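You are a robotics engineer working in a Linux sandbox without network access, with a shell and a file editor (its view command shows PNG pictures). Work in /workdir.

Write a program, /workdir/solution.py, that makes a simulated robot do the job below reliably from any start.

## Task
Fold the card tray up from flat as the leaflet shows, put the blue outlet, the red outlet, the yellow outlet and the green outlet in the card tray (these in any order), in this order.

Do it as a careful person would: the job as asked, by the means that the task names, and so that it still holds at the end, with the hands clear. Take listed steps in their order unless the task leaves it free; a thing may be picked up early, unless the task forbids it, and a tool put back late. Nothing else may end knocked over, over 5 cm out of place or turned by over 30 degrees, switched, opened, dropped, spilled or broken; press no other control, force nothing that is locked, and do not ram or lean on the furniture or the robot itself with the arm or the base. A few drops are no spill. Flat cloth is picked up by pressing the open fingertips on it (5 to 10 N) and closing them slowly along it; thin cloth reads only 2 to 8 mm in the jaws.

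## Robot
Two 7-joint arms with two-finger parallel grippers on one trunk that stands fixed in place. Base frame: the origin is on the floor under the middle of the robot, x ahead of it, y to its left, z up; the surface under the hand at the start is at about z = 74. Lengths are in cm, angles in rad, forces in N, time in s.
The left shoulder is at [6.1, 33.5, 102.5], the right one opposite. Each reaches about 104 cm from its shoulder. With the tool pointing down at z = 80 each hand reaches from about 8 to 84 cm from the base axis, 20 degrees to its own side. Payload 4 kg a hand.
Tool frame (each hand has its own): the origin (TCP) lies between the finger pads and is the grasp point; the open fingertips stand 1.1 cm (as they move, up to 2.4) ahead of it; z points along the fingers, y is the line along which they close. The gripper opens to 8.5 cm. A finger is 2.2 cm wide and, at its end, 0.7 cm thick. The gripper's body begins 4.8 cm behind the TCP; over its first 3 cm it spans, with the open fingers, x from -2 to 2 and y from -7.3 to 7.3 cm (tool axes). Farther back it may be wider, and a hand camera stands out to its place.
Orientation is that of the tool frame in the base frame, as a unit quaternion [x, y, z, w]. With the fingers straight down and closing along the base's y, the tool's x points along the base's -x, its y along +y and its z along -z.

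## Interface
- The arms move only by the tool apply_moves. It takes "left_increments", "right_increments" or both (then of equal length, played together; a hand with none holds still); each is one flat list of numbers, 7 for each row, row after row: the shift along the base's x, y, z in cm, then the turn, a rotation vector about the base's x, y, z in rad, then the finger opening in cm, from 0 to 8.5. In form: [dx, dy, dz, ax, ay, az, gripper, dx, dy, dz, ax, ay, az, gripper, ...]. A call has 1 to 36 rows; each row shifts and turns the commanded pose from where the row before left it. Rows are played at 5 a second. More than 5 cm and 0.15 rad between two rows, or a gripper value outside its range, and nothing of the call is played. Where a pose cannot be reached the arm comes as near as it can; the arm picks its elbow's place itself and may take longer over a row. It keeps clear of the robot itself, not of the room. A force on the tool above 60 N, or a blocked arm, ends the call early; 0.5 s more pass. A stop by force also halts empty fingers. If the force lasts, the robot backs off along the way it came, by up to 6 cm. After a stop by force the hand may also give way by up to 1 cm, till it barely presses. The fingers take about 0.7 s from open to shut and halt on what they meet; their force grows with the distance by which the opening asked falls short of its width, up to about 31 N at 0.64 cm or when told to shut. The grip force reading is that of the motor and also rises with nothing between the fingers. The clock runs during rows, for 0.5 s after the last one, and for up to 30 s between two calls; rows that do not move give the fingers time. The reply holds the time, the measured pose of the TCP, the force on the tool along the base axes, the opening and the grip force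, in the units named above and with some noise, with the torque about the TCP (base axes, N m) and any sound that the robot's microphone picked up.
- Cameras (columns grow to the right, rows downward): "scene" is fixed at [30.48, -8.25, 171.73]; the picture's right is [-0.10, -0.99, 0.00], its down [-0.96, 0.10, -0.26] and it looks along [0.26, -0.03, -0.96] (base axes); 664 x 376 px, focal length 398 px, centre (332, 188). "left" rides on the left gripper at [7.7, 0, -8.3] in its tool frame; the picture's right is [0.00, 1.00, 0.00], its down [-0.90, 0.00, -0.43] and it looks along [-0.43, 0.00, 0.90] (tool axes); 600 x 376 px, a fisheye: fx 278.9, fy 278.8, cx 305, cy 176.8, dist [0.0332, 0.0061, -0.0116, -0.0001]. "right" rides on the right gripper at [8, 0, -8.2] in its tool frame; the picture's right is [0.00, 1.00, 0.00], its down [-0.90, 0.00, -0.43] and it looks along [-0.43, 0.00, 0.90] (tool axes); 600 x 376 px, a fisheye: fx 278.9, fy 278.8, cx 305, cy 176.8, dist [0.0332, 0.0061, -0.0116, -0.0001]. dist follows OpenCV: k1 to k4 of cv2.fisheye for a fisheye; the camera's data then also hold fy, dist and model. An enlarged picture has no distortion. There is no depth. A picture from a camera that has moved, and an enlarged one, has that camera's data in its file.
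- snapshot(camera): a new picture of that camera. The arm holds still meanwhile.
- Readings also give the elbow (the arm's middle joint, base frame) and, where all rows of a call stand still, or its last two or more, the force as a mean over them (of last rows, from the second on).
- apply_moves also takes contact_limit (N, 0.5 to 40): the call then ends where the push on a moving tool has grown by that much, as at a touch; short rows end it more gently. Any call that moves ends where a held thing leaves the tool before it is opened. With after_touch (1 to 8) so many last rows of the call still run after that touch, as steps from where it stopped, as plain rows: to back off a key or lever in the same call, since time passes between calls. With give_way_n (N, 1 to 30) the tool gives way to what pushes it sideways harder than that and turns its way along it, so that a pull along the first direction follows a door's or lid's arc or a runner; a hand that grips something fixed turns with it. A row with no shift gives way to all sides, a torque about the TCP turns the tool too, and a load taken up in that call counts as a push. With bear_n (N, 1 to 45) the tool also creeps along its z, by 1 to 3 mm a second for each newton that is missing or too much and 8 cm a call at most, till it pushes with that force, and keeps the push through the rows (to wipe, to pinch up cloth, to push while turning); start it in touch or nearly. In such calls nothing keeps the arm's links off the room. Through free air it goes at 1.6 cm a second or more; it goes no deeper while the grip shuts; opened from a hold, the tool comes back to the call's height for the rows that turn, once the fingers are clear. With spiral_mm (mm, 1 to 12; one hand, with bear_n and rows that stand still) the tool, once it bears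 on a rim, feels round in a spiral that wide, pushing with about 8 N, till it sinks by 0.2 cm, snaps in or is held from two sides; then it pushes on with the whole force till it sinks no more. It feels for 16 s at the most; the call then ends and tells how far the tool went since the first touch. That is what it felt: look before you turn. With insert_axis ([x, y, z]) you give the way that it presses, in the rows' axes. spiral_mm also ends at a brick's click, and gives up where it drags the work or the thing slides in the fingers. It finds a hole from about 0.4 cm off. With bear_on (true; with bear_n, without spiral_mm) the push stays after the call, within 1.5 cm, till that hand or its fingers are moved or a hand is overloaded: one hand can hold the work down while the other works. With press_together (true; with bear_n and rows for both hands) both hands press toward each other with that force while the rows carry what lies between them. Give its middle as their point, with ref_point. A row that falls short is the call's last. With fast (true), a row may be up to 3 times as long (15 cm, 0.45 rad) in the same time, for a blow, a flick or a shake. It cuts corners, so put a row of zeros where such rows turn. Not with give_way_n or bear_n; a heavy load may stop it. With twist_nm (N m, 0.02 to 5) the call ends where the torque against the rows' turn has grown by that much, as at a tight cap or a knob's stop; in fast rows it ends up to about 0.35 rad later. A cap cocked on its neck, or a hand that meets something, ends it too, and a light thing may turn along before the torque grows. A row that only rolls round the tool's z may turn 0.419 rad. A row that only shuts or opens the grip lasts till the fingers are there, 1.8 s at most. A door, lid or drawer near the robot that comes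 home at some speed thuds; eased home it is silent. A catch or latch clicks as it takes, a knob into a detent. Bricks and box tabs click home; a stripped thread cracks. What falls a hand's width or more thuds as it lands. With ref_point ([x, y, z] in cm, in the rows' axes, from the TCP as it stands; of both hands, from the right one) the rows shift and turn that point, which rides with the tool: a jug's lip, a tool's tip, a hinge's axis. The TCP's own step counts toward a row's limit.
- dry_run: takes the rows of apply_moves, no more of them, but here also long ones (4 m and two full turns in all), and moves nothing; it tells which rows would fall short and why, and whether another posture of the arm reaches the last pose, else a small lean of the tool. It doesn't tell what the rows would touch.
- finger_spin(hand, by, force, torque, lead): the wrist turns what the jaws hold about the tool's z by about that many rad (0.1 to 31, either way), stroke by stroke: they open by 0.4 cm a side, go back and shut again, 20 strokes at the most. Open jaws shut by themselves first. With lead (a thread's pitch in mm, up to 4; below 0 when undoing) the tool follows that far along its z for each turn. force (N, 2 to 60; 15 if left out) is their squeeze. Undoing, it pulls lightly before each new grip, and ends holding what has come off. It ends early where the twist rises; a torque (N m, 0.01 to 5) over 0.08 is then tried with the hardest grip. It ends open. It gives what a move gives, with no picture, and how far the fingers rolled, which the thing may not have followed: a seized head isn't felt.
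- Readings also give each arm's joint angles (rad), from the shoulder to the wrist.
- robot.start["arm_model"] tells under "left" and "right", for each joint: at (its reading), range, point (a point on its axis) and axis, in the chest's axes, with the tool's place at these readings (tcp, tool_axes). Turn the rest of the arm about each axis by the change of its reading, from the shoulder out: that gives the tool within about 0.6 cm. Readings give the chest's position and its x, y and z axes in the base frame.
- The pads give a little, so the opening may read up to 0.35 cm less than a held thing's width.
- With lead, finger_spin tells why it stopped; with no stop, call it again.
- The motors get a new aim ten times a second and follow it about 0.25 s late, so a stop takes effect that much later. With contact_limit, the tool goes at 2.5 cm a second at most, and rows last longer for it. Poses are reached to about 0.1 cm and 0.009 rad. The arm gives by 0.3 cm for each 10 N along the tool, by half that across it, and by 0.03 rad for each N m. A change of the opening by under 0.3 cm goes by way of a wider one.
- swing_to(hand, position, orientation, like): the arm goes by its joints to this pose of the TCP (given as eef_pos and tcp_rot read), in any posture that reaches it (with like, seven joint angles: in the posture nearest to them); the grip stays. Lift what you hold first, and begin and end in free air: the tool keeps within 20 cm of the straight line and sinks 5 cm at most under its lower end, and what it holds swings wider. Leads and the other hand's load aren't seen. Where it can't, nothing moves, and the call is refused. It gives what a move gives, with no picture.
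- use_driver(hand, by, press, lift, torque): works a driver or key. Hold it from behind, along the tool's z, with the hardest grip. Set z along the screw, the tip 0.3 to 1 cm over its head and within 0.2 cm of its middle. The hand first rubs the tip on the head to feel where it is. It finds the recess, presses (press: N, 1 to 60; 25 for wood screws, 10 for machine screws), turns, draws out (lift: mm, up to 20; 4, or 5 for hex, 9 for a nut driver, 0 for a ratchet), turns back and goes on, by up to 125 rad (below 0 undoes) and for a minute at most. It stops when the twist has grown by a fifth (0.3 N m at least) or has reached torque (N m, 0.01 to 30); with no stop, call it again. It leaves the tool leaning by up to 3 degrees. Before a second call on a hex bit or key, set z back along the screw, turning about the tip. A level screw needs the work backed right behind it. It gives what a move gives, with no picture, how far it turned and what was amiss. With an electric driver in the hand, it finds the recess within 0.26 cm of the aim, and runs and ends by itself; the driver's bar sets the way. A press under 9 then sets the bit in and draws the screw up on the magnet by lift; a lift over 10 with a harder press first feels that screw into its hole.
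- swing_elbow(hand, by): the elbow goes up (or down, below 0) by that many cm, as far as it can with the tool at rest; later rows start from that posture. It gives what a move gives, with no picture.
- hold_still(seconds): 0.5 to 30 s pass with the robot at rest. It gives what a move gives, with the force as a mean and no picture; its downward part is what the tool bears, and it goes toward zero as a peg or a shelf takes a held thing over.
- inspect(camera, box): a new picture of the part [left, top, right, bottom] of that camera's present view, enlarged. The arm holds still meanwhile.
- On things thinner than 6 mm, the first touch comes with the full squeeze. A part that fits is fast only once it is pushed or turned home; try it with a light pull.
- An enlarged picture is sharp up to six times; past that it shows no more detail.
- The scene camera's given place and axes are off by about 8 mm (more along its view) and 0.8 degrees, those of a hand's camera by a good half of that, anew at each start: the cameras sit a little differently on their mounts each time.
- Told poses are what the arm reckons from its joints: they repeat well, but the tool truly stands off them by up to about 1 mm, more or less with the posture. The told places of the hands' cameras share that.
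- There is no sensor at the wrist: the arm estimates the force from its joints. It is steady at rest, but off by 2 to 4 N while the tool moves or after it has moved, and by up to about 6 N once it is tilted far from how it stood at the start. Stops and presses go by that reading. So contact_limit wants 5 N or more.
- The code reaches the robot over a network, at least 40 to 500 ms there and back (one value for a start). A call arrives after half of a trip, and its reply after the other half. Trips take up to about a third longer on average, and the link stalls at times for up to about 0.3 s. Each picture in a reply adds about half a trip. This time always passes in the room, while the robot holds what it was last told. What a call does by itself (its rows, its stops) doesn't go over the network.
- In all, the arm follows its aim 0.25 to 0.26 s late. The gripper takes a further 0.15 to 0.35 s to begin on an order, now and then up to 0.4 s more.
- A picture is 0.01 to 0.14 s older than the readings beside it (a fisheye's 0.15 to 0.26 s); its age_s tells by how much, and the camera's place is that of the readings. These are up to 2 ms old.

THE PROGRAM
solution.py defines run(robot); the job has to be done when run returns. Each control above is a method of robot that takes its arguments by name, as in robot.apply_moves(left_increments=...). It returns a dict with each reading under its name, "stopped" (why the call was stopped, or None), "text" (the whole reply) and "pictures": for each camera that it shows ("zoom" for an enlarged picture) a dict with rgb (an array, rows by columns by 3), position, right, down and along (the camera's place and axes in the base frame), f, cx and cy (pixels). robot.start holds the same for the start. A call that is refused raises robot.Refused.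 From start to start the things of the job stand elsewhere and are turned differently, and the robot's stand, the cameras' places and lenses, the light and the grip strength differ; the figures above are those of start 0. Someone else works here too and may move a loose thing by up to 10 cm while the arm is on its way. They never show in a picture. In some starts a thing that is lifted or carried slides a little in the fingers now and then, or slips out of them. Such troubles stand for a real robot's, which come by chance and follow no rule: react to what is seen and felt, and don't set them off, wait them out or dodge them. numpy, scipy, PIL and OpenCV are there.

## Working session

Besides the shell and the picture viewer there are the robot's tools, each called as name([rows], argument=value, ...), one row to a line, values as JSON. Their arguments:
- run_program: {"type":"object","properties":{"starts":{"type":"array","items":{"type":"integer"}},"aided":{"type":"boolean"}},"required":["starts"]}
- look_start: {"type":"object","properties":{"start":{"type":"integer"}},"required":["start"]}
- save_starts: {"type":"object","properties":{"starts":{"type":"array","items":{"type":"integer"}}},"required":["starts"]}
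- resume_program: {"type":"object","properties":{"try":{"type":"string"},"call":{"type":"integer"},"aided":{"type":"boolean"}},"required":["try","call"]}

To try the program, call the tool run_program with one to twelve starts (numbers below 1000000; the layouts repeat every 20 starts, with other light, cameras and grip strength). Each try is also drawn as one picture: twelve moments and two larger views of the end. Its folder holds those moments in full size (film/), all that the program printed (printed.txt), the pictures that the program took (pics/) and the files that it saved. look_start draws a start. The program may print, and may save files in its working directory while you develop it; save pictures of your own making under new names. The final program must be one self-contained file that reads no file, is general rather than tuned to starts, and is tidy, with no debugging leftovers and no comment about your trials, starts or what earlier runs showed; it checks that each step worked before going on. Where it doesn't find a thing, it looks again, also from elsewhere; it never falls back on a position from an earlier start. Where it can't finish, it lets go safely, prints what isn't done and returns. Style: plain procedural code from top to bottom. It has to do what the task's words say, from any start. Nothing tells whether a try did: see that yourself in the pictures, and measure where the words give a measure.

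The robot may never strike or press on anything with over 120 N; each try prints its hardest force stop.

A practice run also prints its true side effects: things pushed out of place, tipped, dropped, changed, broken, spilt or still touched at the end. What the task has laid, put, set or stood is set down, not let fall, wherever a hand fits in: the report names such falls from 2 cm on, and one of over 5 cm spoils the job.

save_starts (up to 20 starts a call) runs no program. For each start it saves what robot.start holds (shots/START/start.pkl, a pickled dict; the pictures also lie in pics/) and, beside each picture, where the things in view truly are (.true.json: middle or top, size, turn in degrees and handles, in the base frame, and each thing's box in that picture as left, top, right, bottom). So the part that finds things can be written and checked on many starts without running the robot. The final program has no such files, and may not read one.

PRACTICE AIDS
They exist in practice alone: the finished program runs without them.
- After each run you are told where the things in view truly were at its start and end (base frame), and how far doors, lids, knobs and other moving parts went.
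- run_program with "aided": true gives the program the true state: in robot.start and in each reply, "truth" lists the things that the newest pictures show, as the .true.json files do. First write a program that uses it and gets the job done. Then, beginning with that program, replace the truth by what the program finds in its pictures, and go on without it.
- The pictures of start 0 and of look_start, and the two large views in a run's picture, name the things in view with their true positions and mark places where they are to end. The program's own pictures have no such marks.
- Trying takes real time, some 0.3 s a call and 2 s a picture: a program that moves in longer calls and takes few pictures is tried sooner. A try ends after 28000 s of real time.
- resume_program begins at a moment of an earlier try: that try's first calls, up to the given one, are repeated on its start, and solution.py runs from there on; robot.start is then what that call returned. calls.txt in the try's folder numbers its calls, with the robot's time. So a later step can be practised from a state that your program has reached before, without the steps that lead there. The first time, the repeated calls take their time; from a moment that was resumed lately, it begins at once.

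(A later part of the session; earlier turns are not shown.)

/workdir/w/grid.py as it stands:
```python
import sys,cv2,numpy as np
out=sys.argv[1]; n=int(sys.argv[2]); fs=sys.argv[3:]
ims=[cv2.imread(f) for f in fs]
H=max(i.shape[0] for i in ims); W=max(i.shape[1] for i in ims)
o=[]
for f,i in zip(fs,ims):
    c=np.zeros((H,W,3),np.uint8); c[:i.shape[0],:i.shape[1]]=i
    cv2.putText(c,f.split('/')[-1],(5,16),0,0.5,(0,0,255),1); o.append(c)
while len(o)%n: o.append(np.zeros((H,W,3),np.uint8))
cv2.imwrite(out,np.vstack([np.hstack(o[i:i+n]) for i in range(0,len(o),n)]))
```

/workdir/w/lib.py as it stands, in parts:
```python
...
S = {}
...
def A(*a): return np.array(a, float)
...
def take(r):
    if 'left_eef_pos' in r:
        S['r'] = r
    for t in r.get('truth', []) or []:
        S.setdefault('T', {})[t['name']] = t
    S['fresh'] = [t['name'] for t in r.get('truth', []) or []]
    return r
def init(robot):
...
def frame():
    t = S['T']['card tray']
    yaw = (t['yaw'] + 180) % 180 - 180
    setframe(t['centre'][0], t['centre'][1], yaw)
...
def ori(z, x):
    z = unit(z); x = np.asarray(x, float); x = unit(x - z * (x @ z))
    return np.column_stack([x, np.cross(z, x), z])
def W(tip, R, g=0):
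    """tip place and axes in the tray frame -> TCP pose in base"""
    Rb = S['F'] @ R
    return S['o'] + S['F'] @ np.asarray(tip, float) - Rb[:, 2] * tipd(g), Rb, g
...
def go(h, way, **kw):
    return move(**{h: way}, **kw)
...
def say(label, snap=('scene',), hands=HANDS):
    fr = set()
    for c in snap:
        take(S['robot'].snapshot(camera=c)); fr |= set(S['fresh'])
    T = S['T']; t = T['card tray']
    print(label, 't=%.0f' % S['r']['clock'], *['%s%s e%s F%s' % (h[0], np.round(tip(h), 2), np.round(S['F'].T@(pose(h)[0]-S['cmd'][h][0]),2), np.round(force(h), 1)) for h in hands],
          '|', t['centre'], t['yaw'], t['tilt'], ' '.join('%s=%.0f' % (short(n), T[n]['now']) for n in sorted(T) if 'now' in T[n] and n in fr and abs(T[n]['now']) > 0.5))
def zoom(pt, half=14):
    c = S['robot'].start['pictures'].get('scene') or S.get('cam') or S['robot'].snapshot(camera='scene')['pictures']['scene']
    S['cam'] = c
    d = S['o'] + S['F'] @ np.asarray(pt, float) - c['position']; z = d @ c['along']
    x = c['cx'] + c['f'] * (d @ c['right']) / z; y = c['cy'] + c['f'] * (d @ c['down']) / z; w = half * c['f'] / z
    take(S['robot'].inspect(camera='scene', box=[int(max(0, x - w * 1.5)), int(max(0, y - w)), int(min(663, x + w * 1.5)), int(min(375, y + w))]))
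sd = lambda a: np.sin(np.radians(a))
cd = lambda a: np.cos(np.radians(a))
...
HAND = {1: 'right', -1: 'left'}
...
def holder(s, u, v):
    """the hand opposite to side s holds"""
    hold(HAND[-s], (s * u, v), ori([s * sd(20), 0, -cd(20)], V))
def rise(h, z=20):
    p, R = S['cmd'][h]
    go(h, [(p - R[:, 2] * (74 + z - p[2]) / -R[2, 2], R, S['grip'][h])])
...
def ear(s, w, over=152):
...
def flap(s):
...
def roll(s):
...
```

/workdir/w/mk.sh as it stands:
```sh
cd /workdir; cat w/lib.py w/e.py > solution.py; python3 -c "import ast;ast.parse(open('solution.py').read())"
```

run_program(starts=[13], aided=true)

```text
start 13: the program ran to its end; ended at 222 s after 109 calls; force stops 1, the hardest at 60 N; side effects: shelf tray is still touched; picture: runs/016_start13/film.png
truly, at the start (base frame, cm): card tray middle [37.9, -0.8, 74.1], turned -96.0 degrees; blue outlet middle [65.1, 19.7, 76.9], turned -180.0 degrees; card tray inside top [38.3, -0.8, 74.3], turned -96.0 degrees; red outlet middle [59.6, 5.5, 76.9], turned 179.0 degrees; yellow outlet middle [64.3, -6.5, 76.9], turned 89.0 degrees; green outlet middle [63.0, -20.0, 76.9], turned -9.0 degrees; card tray left back ear middle [49.1, 11.7, 74.1], turned to 0.0 degrees (shut 90.0, open 0.0); card tray left wall top middle [39.6, 17.1, 74.1], turned to 0.0 degrees (shut 90.0, open 0.0); card tray left inner wall middle [40.0, 20.8, 74.1], turned to 0.0 degrees (shut 90.0, open 0.0); card tray left outer wall middle [39.3, 13.4, 74.1], turned to 0.0 degrees (shut 90.0, open 0.0); card tray right back ear middle [46.4, -15.2, 74.1], turned to 0.0 degrees (shut 90.0, open 0.0); card tray right outer wall middle [36.5, -15.0, 74.1], turned to 0.0 degrees (shut 90.0, open 0.0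); card tray right wall top middle [36.1, -18.7, 74.1], turned to 0.0 degrees (shut 90.0, open 0.0); card tray back wall middle [47.9, -1.8, 74.1], turned to 0.0 degrees (shut 90.0, open 0.0); card tray right inner wall middle [35.7, -22.4, 74.1], turned to 0.0 degrees (shut 90.0, open 0.0); card tray left front ear middle [29.3, 13.6, 74.1], turned to 0.0 degrees (shut 90.0, open 0.0)
truly, at the end (base frame, cm): card tray middle [38.9, 4.8, 74.1], turned -98.0 degrees; blue outlet middle [65.1, 19.7, 76.9], turned -180.0 degrees; card tray inside top [39.3, 4.7, 74.3], turned -98.0 degrees; red outlet middle [59.6, 5.5, 76.9], turned 179.0 degrees; yellow outlet middle [64.3, -6.5, 76.9], turned 89.0 degrees; green outlet middle [63.0, -20.0, 76.9], turned -9.0 degrees; card tray back wall middle [46.2, 3.7, 77.5], turned to 79.2 degrees (shut 90.0, open 0.0); card tray front wall middle [31.4, 5.9, 77.4], turned to 72.6 degrees (shut 90.0, open 0.0); card tray right front ear middle [32.3, -6.0, 78.1], turned to 66.9 degrees (shut 90.0, open 0.0); card tray right back ear middle [42.1, -8.3, 77.8], turned to 49.0 degrees (shut 90.0, open 0.0); card tray right outer wall middle [36.9, -9.3, 74.2], turned to 0.6 degrees (shut 90.0, open 0.0); card tray left outer wall middle [41.0, 18.9, 74.2], turned to 0.1 degrees (shut 90.0, open 0.0); card tray right wall top middle [36.3, -13.0, 74.2], turned to 0.2 degrees (shut 90.0, open 0.0); card tray left back ear middle [48.1, 17.1, 77.4], turned to -0.3 degrees (shut 90.0, open 0.0); card tray left front ear middle [33.4, 19.2, 77.3], turned to 0.0 degrees (shut 90.0, open 0.0); card tray right inner wall middle [35.8, -16.7, 74.3], turned to 0.1 degrees (shut 90.0, open 0.0)
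truly, parts that move: card tray left back ear turns from 90 (shut) to 0 (open) degrees: 0 at the start, -0.4 to 0 on the way, -0.3 at the end; card tray left wall top turns from 90 (shut) to 0 (open) degrees: 0 at the start, -0.2 to 0 on the way, -0.1 at the end; card tray left inner wall turns from 90 (shut) to 0 (open) degrees: 0 at the start, 0 to 0 on the way, -0 at the end; card tray left outer wall turns from 90 (shut) to 0 (open) degrees: 0 at the start, 0 to 0.4 on the way, 0.1 at the end; card tray right back ear turns from 90 (shut) to 0 (open) degrees: 0 at the start, -0.4 to 86 on the way, 49 at the end; card tray right outer wall turns from 90 (shut) to 0 (open) degrees: 0 at the start, 0 to 0.7 on the way, 0.6 at the end; card tray right wall top turns from 90 (shut) to 0 (open) degrees: 0 at the start, 0 to 0.6 on the way, 0.2 at the end; card tray back wall turns from 90 (shut) to 0 (open) degrees: 0 at the start, 0 to 134.3 on the way, 79.2 at the end
36, -0.278] [ 0.02 -0.02 -0.01]
right [-0.714, 0.269, -0.918, 1.749, 0.229, 1.237, -0.258] [-0.02  0.01  0.03]
front t=59 | [38.1, -1.0, 74.1] -95.0 0 FW=78
back t=98 | [38.1, -0.9, 74.1] -95.0 0 BW=79 FW=78
hold t=107 | [38.1, -0.8, 74.1] -95.0 0 BW=79 FW=78
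STOP stopped in row 26 (left hand): the force on the tool passed its limit at 60 N (the readings are from after the stop); the commanded pose is now the measured one
ear in t=119 r[12.09 -3.34  2.79] e[0. 0. 0.] F[ 1.8  2.3 -0.1] | [39.2, 0.3, 74.1] -94.0 0 BW=78 FW=81 RFE=81 RWT=1
ear t=131 | [38.9, 0.5, 74.1] -96.0 0 BW=78 FW=73 RFE=70 RWT=1
ear in t=144 r[8.04 3.54 2.47] e[ 0.35 -0.38  0.87] F[11.9 -5.5 25.1] | [38.8, 3.8, 74.1] -99.0 0 BW=92 FW=73 RBE=85 RFE=69
ear t=155 | [38.8, 3.8, 74.1] -99.0 0 BW=79 FW=73 RBE=49 RFE=69
flap t=169 r[25.28  2.27  3.58] e[ 0.1  -0.25  0.06] F[ 0.3  2.9 -1. ] | [38.9, 4.8, 74.1] -98.0 0 BW=79 FW=73 RBE=49 RFE=69 ROW=1
flap t=174 r[20.14  2.16  9.56] e[ 0.08 -0.24  0.08] F[ 0.3  0.6 -0.3] | [38.9, 4.8, 74.1] -98.0 0 BW=79 FW=73 RBE=49 RFE=69 ROW=1
flap t=180 r[ 9.93  2.07 11.74] e[ 0.35 -0.29  0.1 ] F[1.1 1.6 0.5] | [38.9, 4.8, 74.1] -98.0 0 BW=79 FW=73 RBE=49 RFE=69 ROW=1
flap t=185 | [38.9, 4.8, 74.1] -98.0 0 BW=79 FW=73 RBE=49 RFE=69 ROW=1
over t=198 r[10.6  -0.27  8.84] e[ 0.39 -0.28  0.06] F[1.2 0.5 0.7] | [38.9, 4.8, 74.1] -98.0 0 BW=79 FW=73 RBE=49 RFE=69 ROW=1
roll (6.3, 8.3, 6, 12) t=200 r[ 9.61 -0.26  7.8 ] e[ 0.36 -0.26  0.12] F[ 0.3  1.2 -0.8] | [38.9, 4.8, 74.1] -98.0 0 BW=79 FW=73 RBE=49 RFE=69 ROW=1
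roll (6.0, 7.25, 6, 12) t=202 r[ 9.37 -0.21  6.74] e[ 0.42 -0.22  0.11] F[ 0.3  0.5 -0.6] | [38.9, 4.8, 74.1] -98.0 0 BW=79 FW=73 RBE=49 RFE=69 ROW=1
roll (6.2, 5.75, 5.1, 12) t=206 r[ 9.14 -0.19  5.31] e[ 0.43 -0.19  0.1 ] F[-0.2  0.5  0.5] | [38.9, 4.8, 74.1] -98.0 0 BW=79 FW=73 RBE=49 RFE=69 ROW=1
roll (7.1, 4.2, 4, 10) t=209 r[ 9.48 -0.23  3.91] e[ 0.4  -0.23  0.06] F[0.6 0.3 0.1] | [38.9, 4.8, 74.1] -98.0 0 BW=79 FW=73 RBE=49 RFE=69 ROW=1
roll (8.5, 3.0, 2.45, 5) t=212 r[10.17 -0.22  3.01] e[ 0.44 -0.22  0.12] F[0.8 0.9 0.9] | [38.9, 4.8, 74.1] -98.0 0 BW=79 FW=73 RBE=49 RFE=69 ROW=1
roll (9.5, 2.5, 1.5, 0) t=214 r[10.74 -0.21  2.62] e[ 0.47 -0.22  0.12] F[ 0.4  1.8 -0.9] | [38.9, 4.8, 74.1] -98.0 0 BW=79 FW=73 RBE=49 RFE=69 ROW=1
roll (10.2, 2.5, 0.5, 0) t=216 r[10.93 -0.26  2.64] e[ 0.46 -0.27  0.14] F[-0.6  1.9 -0.6] | [38.9, 4.8, 74.1] -98.0 0 BW=79 FW=73 RBE=49 RFE=69 ROW=1
roll t=220 | [38.9, 4.8, 74.1] -98.0 0 BW=79 FW=73 RBE=49 RFE=67 ROW=1
```

```bash
cd /workdir; ls; cat w/lib.py; cat w/e.py; ls runs/016_start13 runs/016_start13/*
```

```text
pics
runs
shots
solution.py
start0
w
import numpy as np, cv2
np.set_printoptions(suppress=True)
from scipy.spatial.transform import Rotation as Rot
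S = {}
HANDS = ('left', 'right')
def A(*a): return np.array(a, float)
def unit(a): return np.asarray(a, float) / np.linalg.norm(a)
def take(r):
    if 'left_eef_pos' in r:
        S['r'] = r
    for t in r.get('truth', []) or []:
        S.setdefault('T', {})[t['name']] = t
    S['fresh'] = [t['name'] for t in r.get('truth', []) or []]
    return r
def init(robot):
    S['robot'] = robot
    take(robot.start)
    S['grip'] = {h: min(8.5, max(0, robot.start[h + '_opening'])) for h in HANDS}
    S['cmd'] = {h: pose(h) for h in HANDS}
    for h in HANDS:
        if S['grip'][h] < 0.6: S['grip'][h] = 0
    if 'card tray' not in S.get('T', {}):
        take(robot.snapshot(camera='scene'))
    frame()
def frame():
    t = S['T']['card tray']
    yaw = (t['yaw'] + 180) % 180 - 180
    setframe(t['centre'][0], t['centre'][1], yaw)
def setframe(x, y, yaw):
    S['o'] = A(x, y, 74.0); S['F'] = Rot.from_euler('z', yaw, degrees=True).as_matrix()
def pose(h):
    r = S['r']
    return np.array(r[h + '_eef_pos']), Rot.from_quat(r[h + '_tcp_rot']).as_matrix()
def tipd(g):
    return np.sqrt(5.68 ** 2 - (g / 2 - 0.544) ** 2) - 3.254
def ori(z, x):
    z = unit(z); x = np.asarray(x, float); x = unit(x - z * (x @ z))
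    return np.column_stack([x, np.cross(z, x), z])
def W(tip, R, g=0):
    """tip place and axes in the tray frame -> TCP pose in base"""
    Rb = S['F'] @ R
    return S['o'] + S['F'] @ np.asarray(tip, float) - Rb[:, 2] * tipd(g), Rb, g
def tip(h):
    p, R = pose(h)
    return S['F'].T @ (p + R[:, 2] * tipd(S['r'][h + '_opening']) - S['o'])
def force(h):
    return S['F'].T @ np.array(S['r'][h + '_ft_force'])
def rows(h, way, step, turn):
    p, R = S['cmd'][h]; g = S['grip'][h]; out = []
    for q, Q, gg in way:
        rv = Rot.from_matrix(Q @ R.T).as_rotvec()
        n = int(max(1, np.ceil(np.linalg.norm(q - p) / step), np.ceil(np.linalg.norm(rv) / turn)))
        for i in range(n):
            out.append([*((q - p) / n), *(rv / n), g + (gg - g) * (i + 1) / n])
        p, R, g = q, Q, gg
    return out
def move(left=None, right=None, step=3.0, turn=0.14, **kw):
    rs = {h: rows(h, w, step, turn) for h, w in (('left', left), ('right', right)) if w}
    n = max(len(v) for v in rs.values())
    for h, v in rs.items():
        v += [[0] * 6 + [v[-1][6]]] * (n - len(v))
    for i in range(0, n, 36):
        r = take(S['robot'].apply_moves(**{h + '_increments': [float(x) for row in v[i:i + 36] for x in row[:6] + [min(8.5, max(0, row[6]))]] for h, v in rs.items()}, **kw))
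        for h, v in rs.items():
            p, R = S['cmd'][h]; m = pose(h)[0]; best = None
            for row in v[i:i + 36]:
                d = A(*row[:3]); t = np.clip((m - p) @ d / max(d @ d, 1e-9), 0, 1)
                e = np.linalg.norm(p + t * d - m)
                if best is None or e < best[0]: best = (e, p + t * d, Rot.from_rotvec(A(*row[3:6]) * t).as_matrix() @ R, row[6])
                p = p + d; R = Rot.from_rotvec(row[3:6]).as_matrix() @ R
            if r['stopped']:
                S['cmd'][h] = best[1:3] if 'contact_limit' in kw else pose(h); S['grip'][h] = best[3]
            else:
                S['cmd'][h] = (p, R); S['grip'][h] = row[6]
        if r['stopped']:
            if 'as much as was asked' not in r['stopped']: print('STOP', r['stopped'])
            break
    for l in r['text'].split('\n'):
        if not l.startswith(('left', 'right', 'chest', 'clock', 'stopped')) and 'so far' not in l: print('TXT', l)
    return r
def by(h, d, g=None, **kw):
    p, R = S['cmd'][h]
    return go(h, [(p + S['F'] @ np.asarray(d, float), R, S['grip'][h] if g is None else g)], **kw)
def go(h, way, **kw):
    return move(**{h: way}, **kw)
def short(n):
    return ''.join(w[0] for w in n.split()[2:]).upper()
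def say(label, snap=('scene',), hands=HANDS):
    fr = set()
    for c in snap:
        take(S['robot'].snapshot(camera=c)); fr |= set(S['fresh'])
    T = S['T']; t = T['card tray']
    print(label, 't=%.0f' % S['r']['clock'], *['%s%s e%s F%s' % (h[0], np.round(tip(h), 2), np.round(S['F'].T@(pose(h)[0]-S['cmd'][h][0]),2), np.round(force(h), 1)) for h in hands],
          '|', t['centre'], t['yaw'], t['tilt'], ' '.join('%s=%.0f' % (short(n), T[n]['now']) for n in sorted(T) if 'now' in T[n] and n in fr and abs(T[n]['now']) > 0.5))
def zoom(pt, half=14):
    c = S['robot'].start['pictures'].get('scene') or S.get('cam') or S['robot'].snapshot(camera='scene')['pictures']['scene']
    S['cam'] = c
    d = S['o'] + S['F'] @ np.asarray(pt, float) - c['position']; z = d @ c['along']
    x = c['cx'] + c['f'] * (d @ c['right']) / z; y = c['cy'] + c['f'] * (d @ c['down']) / z; w = half * c['f'] / z
    take(S['robot'].inspect(camera='scene', box=[int(max(0, x - w * 1.5)), int(max(0, y - w)), int(min(663, x + w * 1.5)), int(min(375, y + w))]))
sd = lambda a: np.sin(np.radians(a))
cd = lambda a: np.cos(np.radians(a))
def bear(h, n=25, axis=(0, 0, -1)):
    r = take(S['robot'].apply_moves(**{h + '_increments': [0, 0, 0, 0, 0, 0, S['grip'][h]] * 3}, bear_n=n, bear_on=True, insert_axis=list(axis)))
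    if r['stopped']: print('bear', r['stopped'])
    S['cmd'][h] = pose(h)

Z = A(0, 0, 1)
def rot(ax, deg): return Rot.from_rotvec(unit(ax) * np.radians(deg)).as_matrix()
def ang(n, cams=('right','left','scene')):
    n = 'card tray ' + n
    for c in cams:
        take(S['robot'].snapshot(camera=c))
        if n in S['fresh']: return S['T'][n]['now']
    return -99
def hold(h, p, R, n=40):
    go(h, [W(A(*p, 9), R), W(A(*p, 1.8), R)])
    go(h, [W(A(*p, -1), R)], step=0.3, contact_limit=6)
    bear(h, n)
def lift(h, H, e, L, cam, side, g=4.0, pre=0.5):
    """H on the hinge in line with finger B; side: where finger A stands along t"""
    t = np.cross(Z, e) * side; d = g + 0.7
    R0 = ori(-Z, cam * e)
    def P(out, z, yaw, roll, fin, lean=0):
        Q = rot(np.cross(e, t), yaw) @ rot(np.cross(t, Z), roll) @ rot(np.cross(Z, e), lean)
        c = Q @ (-1.1 * e + t * (d / 2 if fin == 'A' else -d / 2))
        return W(H + e * out + Z * z + t * (d if fin == 'A' else 0) - c, Q @ R0, g)
    go(h, [P(L + 0.9, 9, 5, 0, 'A'), P(L + 0.9, 0.8, 5, 0, 'A')])
    go(h, [P(L + 0.9, -0.3, 5, 0, 'A')], step=0.2, contact_limit=6)
    z0 = tip(h)[2] + 0.03
    go(h, [P(L - pre, z0, 5, 0, 'A')], step=0.3)
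    up = 1.15; roll = np.degrees(np.arcsin((up - 0.2) / d))
    go(h, [P(np.sqrt(L * L - (up * k) ** 2) - pre, z0 + up * k, 5, roll * max(0, k - 0.15) / 0.85, 'A') for k in (0.15, 0.5, 1)], step=0.15)
    o = np.sqrt(L * L - up * up) - pre
    go(h, [P(o, z0 + up, 0, roll, 'A'), P(o, z0 + 0.2, -5, roll, 'B')], step=0.15, turn=0.03)
    return P, z0, roll
LIKE = [-0.3, 0.5, -0.9, 1.5, 0.4, 1.35, -0.6]
def swing(h, p, R, like=LIKE):
    r = take(S['robot'].swing_to(hand=h, position=[float(x) for x in p], orientation=[float(x) for x in Rot.from_matrix(R).as_quat()], like=like))
    S['cmd'][h] = (np.asarray(p, float), R)
    if r['stopped']: print('swing', r['stopped']); S['cmd'][h] = pose(h)
DOWN = ori([0, 0, -1], [1, 0, 0])
def ready():
    for h, s in (('left', 1), ('right', -1)):
        swing(h, A(42, S['o'][1] * 0.5 + s * 32, 102), DOWN)
        print(h, S['r'][h + '_joint angles'], np.round(pose(h)[0] - S['cmd'][h][0], 2))

HAND = {1: 'right', -1: 'left'}
U = A(1, 0, 0); V = A(0, 1, 0)
def holder(s, u, v):
    """the hand opposite to side s holds"""
    hold(HAND[-s], (s * u, v), ori([s * sd(20), 0, -cd(20)], V))
def rise(h, z=20):
    p, R = S['cmd'][h]
    go(h, [(p - R[:, 2] * (74 + z - p[2]) / -R[2, 2], R, S['grip'][h])])
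def park(s):
    h = HAND[s]; rise(h); go(h, [W([s * 24, 0, 22], ori(-Z, V))])
def wall(s, w, over=137):
    h = HAND[s]; L = 6.75
    P, z0, roll = lift(h, A(s * 3.5, w * 6.65, 0), w * V, L, w, -w * s)
    way = [P(L * cd(a) + 0.15 * sd(a) - np.interp(a, [30, 60], [0.5, 0.25]), z0 + L * sd(a) - 0.95, np.interp(a, [30, 60], [-5, 0]), np.interp(a, [20, 60], [roll, 0]), 'B') for a in (15, 20, 25, 30, 40, 50, 60)]
    at = lambda a, r=5.3: P(r * cd(a) + 0.15 * sd(a), 0.15 + r * sd(a) - 0.15 * cd(a), 0, 0, 'B')
    go(h, way + [at(a) for a in np.linspace(80, over, 8)], step=0.4)
    take(S['robot'].hold_still(seconds=8))
    go(h, [at(a) for a in np.linspace(over, 60, 7)], step=1.5)
    rise(h, 12)
def ear(s, w, over=152):
    h = HAND[s]
    R = ori(-Z, A(-s * w * 0.64, 0.77, 0))
    def at(a, r=3.9):
        d = A(s * cd(a), -w * sd(a), 0); n = A(s * sd(a), w * cd(a), 0)
        z = np.interp(a, [80, 125], [3.8, 1.6])
        reach = 1.1 * abs(R[:, 0] @ n) + 0.9 * abs(R[:, 1] @ n)
        return W(A(s * 10.5, w * (6.65 + 0.2 * z), z) + d * r + n * (0.15 + reach), R)
    go(h, [W([s * 14.3, w * 12, 10], R)])
    go(h, [W([s * 14.3, w * 12, 3.8], R)], contact_limit=10)
    go(h, [at(a) for a in np.linspace(0, over, 16)], step=0.8); say('ear in', (h,), (h,))
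    take(S['robot'].hold_still(seconds=6))
    go(h, [at(a) for a in np.linspace(over, 65, 7)], step=1.5); rise(h, 12)
def holder2(s):
    R = rot(V, -s * 10) @ ori(-Z, A(-s, 1, 0))
    hold(HAND[-s], (-s * 4, 0), R)
def flap(s):
    h = HAND[s]
    P, z0, roll = lift(h, A(s * 18.0, 4.7, 0), s * U, 6.75, -1, -s)
    way = []
    for a in (4, 7, 10, 15, 20, 30, 40, 50, 62, 75, 90):
        b = min(0.7 * a, 14); r = np.interp(a, [62, 75], [6.4, 4.6])
        o = 6.8 * cd(a) + 0.75 * cd(a + b) + r * cd(a + 2 * b) + 0.15 * sd(a + 2 * b) - np.interp(a, [4, 15], [0.4, 0.1]) - 7.2
        z = 6.8 * sd(a) + 0.75 * sd(a + b) + r * sd(a + 2 * b) - np.interp(a, [10, 50, 62, 75], [1, 1.8, 1.8, 0])
        way.append(P(o, z0 + z, np.interp(a, [20, 50], [-5, 0]), np.interp(a, [10, 50], [roll, 0]), 'B'))
    go(h, way[:3], step=0.3); say('flap', (h, HAND[-s]), (h,))
    go(h, way[3:7], step=0.5); say('flap', (h, HAND[-s]), (h,))
    go(h, way[7:], step=0.7); say('flap', (h, HAND[-s]), (h,))
    go(h, way[:-6:-1], step=1.5)
    by(h, [s * 3, 0, 0]); rise(h, 20)
def roll(s):
    h = HAND[s]
    def P(u, z, g, tilt):
        R = ori([-s * sd(tilt), 0, -cd(tilt)], V)
        return W(A(s * (u + g / 2 * cd(tilt)), 0, z - g / 2 * sd(tilt)), R, g)
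    go(h, [P(24, 18, 6, 12), P(24, 9, 6, 12)])
    go(h, [P(19, 9.3, 6, 12), P(15, 10.7, 6, 12), P(12, 11.2, 6, 12)] + [P(10.1 - 4.2 * cd(f) + 0.8, 7.3 + 4.2 * sd(f), 6, 12) for f in (75, 60, 45, 30)], step=0.7); say('over', (h, HAND[-s]), (h,))
    for q in ((6.3, 8.3, 6, 12), (6.0, 7.25, 6, 12), (6.2, 5.75, 5.1, 12), (7.1, 4.2, 4, 10), (8.5, 3.0, 2.45, 5), (9.5, 2.5, 1.5, 0), (10.2, 2.5, 0.5, 0)):
        go(h, [P(*q)], step=0.3); say('roll %s' % (q,), (h, HAND[-s]), (h,))
    go(h, [P(8.95, 2.5, 3, 0)] * 4); rise(h, 14)
def run(robot):
    init(robot)
    ready()
    B=('left','right')
    holder(1,-2.5,3); wall(1,-1); say('front',B,())
    rise('left',6); holder(1,-2.5,-3); frame(); wall(1,1); say('back',B,())
    go('right',[W([12,0,15],ori(-Z,V))])
    rise('left',10); holder2(1); say('hold',B,())
    frame(); ear(1,-1); say('ear',B,()); ear(1,1); say('ear',B,()); zoom([3,0,3])
    frame(); flap(1); say('flap',B,()); zoom([3,0,3])
    frame(); roll(1); say('roll',B,()); zoom([3,0,3])
runs/016_start13/calls.txt
runs/016_start13/film.png
runs/016_start13/printed.txt
runs/016_start13/solution.py

runs/016_start13:
calls.txt
film
film.png
pics
printed.txt
solution.py

runs/016_start13/film:
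00_0s.png
01_18s.png
02_36s.png
03_55s.png
04_68s.png
05_94s.png
06_107s.png
07_135s.png
08_154s.png
09_174s.png
10_209s.png
11_222s.png

runs/016_start13/pics:
000_left.json
000_left.png
000_right.json
000_right.png
000_scene.json
000_scene.png
023_left.json
023_left.png
024_right.json
024_right.png
044_left.json
044_left.png
045_right.json
045_right.png
053_left.json
053_left.png
054_right.json
054_right.png
059_right.json
059_right.png
064_left.json
064_left.png
065_right.json
065_right.png
071_right.json
071_right.png
076_left.json
076_left.png
077_right.json
077_right.png
078_zoom.json
078_zoom.png
086_right.json
086_right.png
087_left.json
087_left.png
090_right.json
090_right.png
091_left.json
091_left.png
093_right.json
093_right.png
094_left.json
094_left.png
099_left.json
099_left.png
100_right.json
100_right.png
101_zoom.json
101_zoom.png
105_right.json
105_right.png
106_left.json
106_left.png
108_right.json
108_right.png
109_left.json
109_left.png
111_right.json
111_right.png
112_left.json
112_left.png
114_right.json
114_right.png
115_left.json
115_left.png
118_right.json
118_right.png
119_left.json
119_left.png
121_right.json
121_right.png
122_left.json
122_left.png
124_right.json
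124_right.png
125_left.json
125_left.png
127_right.json
127_right.png
128_left.json
128_left.png
132_left.json
132_left.png
133_right.json
133_right.png
134_zoom.json
134_zoom.png
```

```bash
cd /workdir; cat runs/016_start13/printed.txt | cut -c1-260; python3 w/grid.py w/g.png 3 runs/016_start13/pics/{053_left,054_right,059_right,064_left,065_right,071_right}.png
```

```text
left [-0.691, 0.265, -0.911, 1.751, 0.222, 1.236, -0.278] [ 0.02 -0.02 -0.01]
right [-0.714, 0.269, -0.918, 1.749, 0.229, 1.237, -0.258] [-0.02  0.01  0.03]
front t=59 | [38.1, -1.0, 74.1] -95.0 0 FW=78
back t=98 | [38.1, -0.9, 74.1] -95.0 0 BW=79 FW=78
hold t=107 | [38.1, -0.8, 74.1] -95.0 0 BW=79 FW=78
STOP stopped in row 26 (left hand): the force on the tool passed its limit at 60 N (the readings are from after the stop); the commanded pose is now the measured one
ear in t=119 r[12.09 -3.34  2.79] e[0. 0. 0.] F[ 1.8  2.3 -0.1] | [39.2, 0.3, 74.1] -94.0 0 BW=78 FW=81 RFE=81 RWT=1
ear t=131 | [38.9, 0.5, 74.1] -96.0 0 BW=78 FW=73 RFE=70 RWT=1
ear in t=144 r[8.04 3.54 2.47] e[ 0.35 -0.38  0.87] F[11.9 -5.5 25.1] | [38.8, 3.8, 74.1] -99.0 0 BW=92 FW=73 RBE=85 RFE=69
ear t=155 | [38.8, 3.8, 74.1] -99.0 0 BW=79 FW=73 RBE=49 RFE=69
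flap t=169 r[25.28  2.27  3.58] e[ 0.1  -0.25  0.06] F[ 0.3  2.9 -1. ] | [38.9, 4.8, 74.1] -98.0 0 BW=79 FW=73 RBE=49 RFE=69 ROW=1
flap t=174 r[20.14  2.16  9.56] e[ 0.08 -0.24  0.08] F[ 0.3  0.6 -0.3] | [38.9, 4.8, 74.1] -98.0 0 BW=79 FW=73 RBE=49 RFE=69 ROW=1
flap t=180 r[ 9.93  2.07 11.74] e[ 0.35 -0.29  0.1 ] F[1.1 1.6 0.5] | [38.9, 4.8, 74.1] -98.0 0 BW=79 FW=73 RBE=49 RFE=69 ROW=1
flap t=185 | [38.9, 4.8, 74.1] -98.0 0 BW=79 FW=73 RBE=49 RFE=69 ROW=1
over t=198 r[10.6  -0.27  8.84] e[ 0.39 -0.28  0.06] F[1.2 0.5 0.7] | [38.9, 4.8, 74.1] -98.0 0 BW=79 FW=73 RBE=49 RFE=69 ROW=1
roll (6.3, 8.3, 6, 12) t=200 r[ 9.61 -0.26  7.8 ] e[ 0.36 -0.26  0.12] F[ 0.3  1.2 -0.8] | [38.9, 4.8, 74.1] -98.0 0 BW=79 FW=73 RBE=49 RFE=69 ROW=1
roll (6.0, 7.25, 6, 12) t=202 r[ 9.37 -0.21  6.74] e[ 0.42 -0.22  0.11] F[ 0.3  0.5 -0.6] | [38.9, 4.8, 74.1] -98.0 0 BW=79 FW=73 RBE=49 RFE=69 ROW=1
roll (6.2, 5.75, 5.1, 12) t=206 r[ 9.14 -0.19  5.31] e[ 0.43 -0.19  0.1 ] F[-0.2  0.5  0.5] | [38.9, 4.8, 74.1] -98.0 0 BW=79 FW=73 RBE=49 RFE=69 ROW=1
roll (7.1, 4.2, 4, 10) t=209 r[ 9.48 -0.23  3.91] e[ 0.4  -0.23  0.06] F[0.6 0.3 0.1] | [38.9, 4.8, 74.1] -98.0 0 BW=79 FW=73 RBE=49 RFE=69 ROW=1
roll (8.5, 3.0, 2.45, 5) t=212 r[10.17 -0.22  3.01] e[ 0.44 -0.22  0.12] F[0.8 0.9 0.9] | [38.9, 4.8, 74.1] -98.0 0 BW=79 FW=73 RBE=49 RFE=69 ROW=1
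roll (9.5, 2.5, 1.5, 0) t=214 r[10.74 -0.21  2.62] e[ 0.47 -0.22  0.12] F[ 0.4  1.8 -0.9] | [38.9, 4.8, 74.1] -98.0 0 BW=79 FW=73 RBE=49 RFE=69 ROW=1
roll (10.2, 2.5, 0.5, 0) t=216 r[10.93 -0.26  2.64] e[ 0.46 -0.27  0.14] F[-0.6  1.9 -0.6] | [38.9, 4.8, 74.1] -98.0 0 BW=79 FW=73 RBE=49 RFE=69 ROW=1
roll t=220 | [38.9, 4.8, 74.1] -98.0 0 BW=79 FW=73 RBE=49 RFE=67 ROW=1
```

View /workdir/w/g.png

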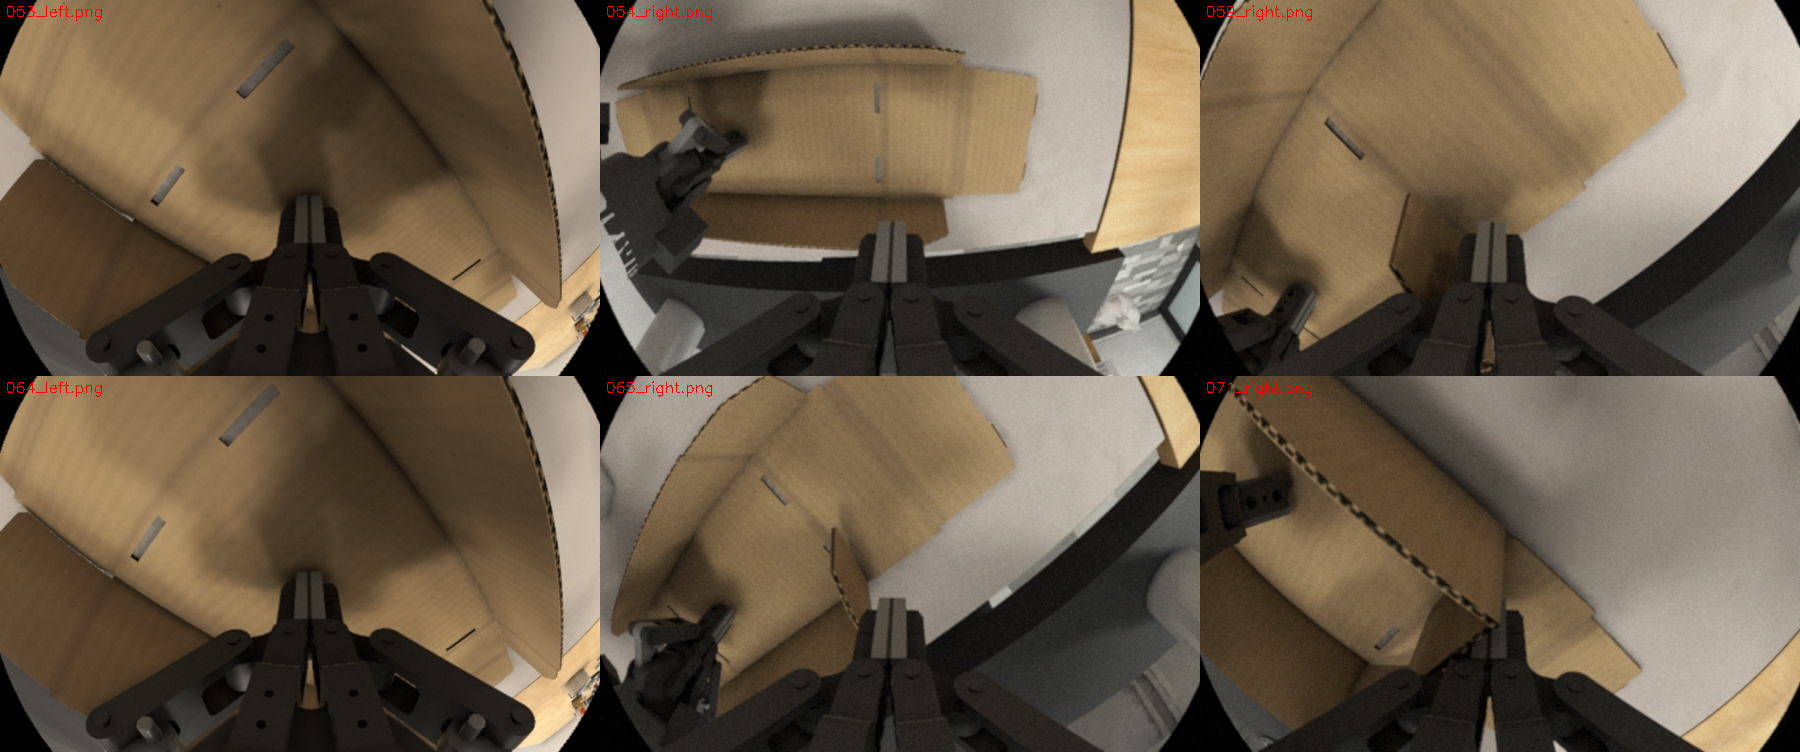

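View /workdir/runs/016_start13/film.png

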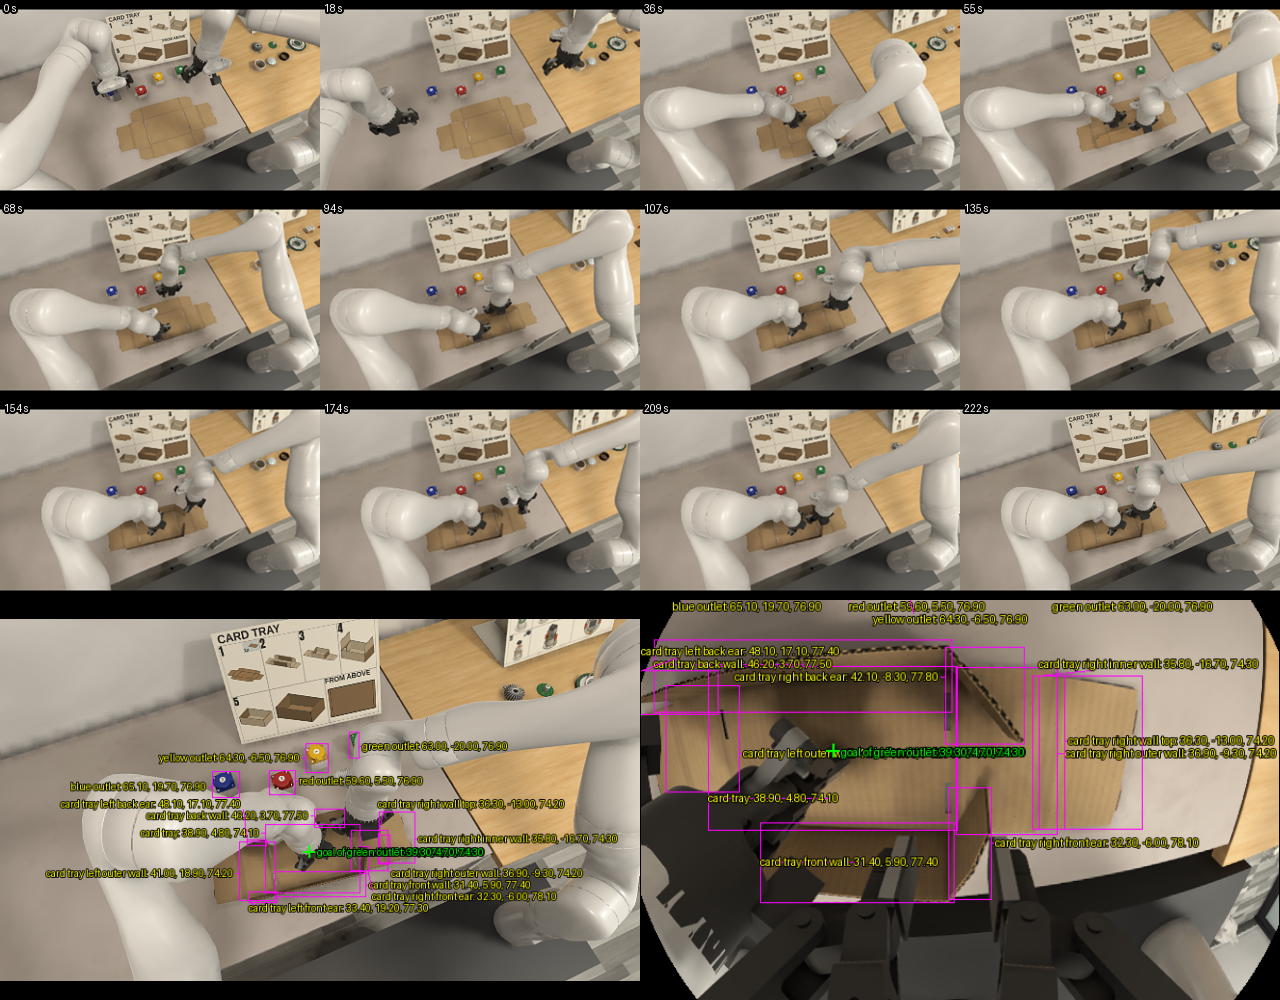

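```bash
cd /workdir; sed -n 44,56p runs/016_start13/calls.txt | cut -c1-150
python3 - <<'E'
s=open('w/lib.py').read()
a=s.index('def ear('); b=s.index('def holder2')
s=s[:a]+'''def ear(s, w, over=145):
    h = HAND[s]
    R = ori(-Z, V); z = 3.9
    def at(a, r=4.0):
        d = A(s * cd(a), -w * sd(a), 0); n = A(s * sd(a), w * cd(a), 0)
        reach = 1.1 * abs(R[:, 0] @ n) + 0.9 * abs(R[:, 1] @ n)
        return W(A(s * 10.5, w * np.interp(a, [0, 30, 90, 140], [8.2, 7.3, 7.3, 7.9]), z) + d * r + n * (0.15 + reach), R)
    go(h, [W([s * 14.3, w * 12, 10], R)])
    go(h, [W([s * 14.3, w * 12, z], R)], contact_limit=10)
    go(h, [at(a) for a in np.linspace(0, 90, 10)], step=0.8); say('ear 90', (h,))
    go(h, [at(a) for a in np.linspace(100, over, 6)], step=0.8); say('ear in', (h,))
    take(S['robot'].hold_still(seconds=6))
    go(h, [at(a) for a in np.linspace(over, 65, 7)], step=1.5); rise(h, 12)
'''+s[b:]
open('w/lib.py','w').write(s)
E
cat > w/e.py <<'E'
def run(robot):
    init(robot)
    B=('left','right')
    take(robot.snapshot(camera='scene')); frame()
    go('right',[W([14,0,15],ori(-Z,V))])
    rise('left',10); holder(1,-3,0); say('hold',B,())
    frame(); ear(1,-1); say('ear',B,()); ear(1,1); say('ear',B,()); zoom([3,0,3])
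    frame(); flap(1); say('flap',B,()); zoom([3,0,3])
    frame(); roll(1); say('roll',B,()); zoom([3,0,3])
E
sh w/mk.sh
```

```text
44 119.6 s snapshot
45 126.5 s hold_still
46 130.0 s apply_moves
47 131.2 s apply_moves
48 131.4 s snapshot
49 131.7 s snapshot
50 134.6 s apply_moves
51 137.8 s apply_moves
52 144.4 s apply_moves
53 144.6 s snapshot
54 151.5 s hold_still
55 153.6 s apply_moves
56 154.9 s apply_moves
```

```bash
cd /workdir; sed -n 26,43p runs/016_start13/calls.txt | cut -c1-150 | tr '\n' ';'
```

```text
26 76.3 s apply_moves;27 84.2 s apply_moves;28 85.2 s apply_moves;29 93.9 s hold_still;30 96.0 s apply_moves;31 97.9 s apply_moves;32 98.1 s snapshot;33 98.5 s snapshot;34 100.3 s apply_moves;35 101.7 s apply_moves;36 104.3 s apply_moves;37 105.6 s apply_moves;38 106.9 s apply_moves;39 107.1 s snapshot;40 107.5 s snapshot;41 109.7 s apply_moves;42 113.6 s apply_moves;43 119.4 s apply_moves;
```

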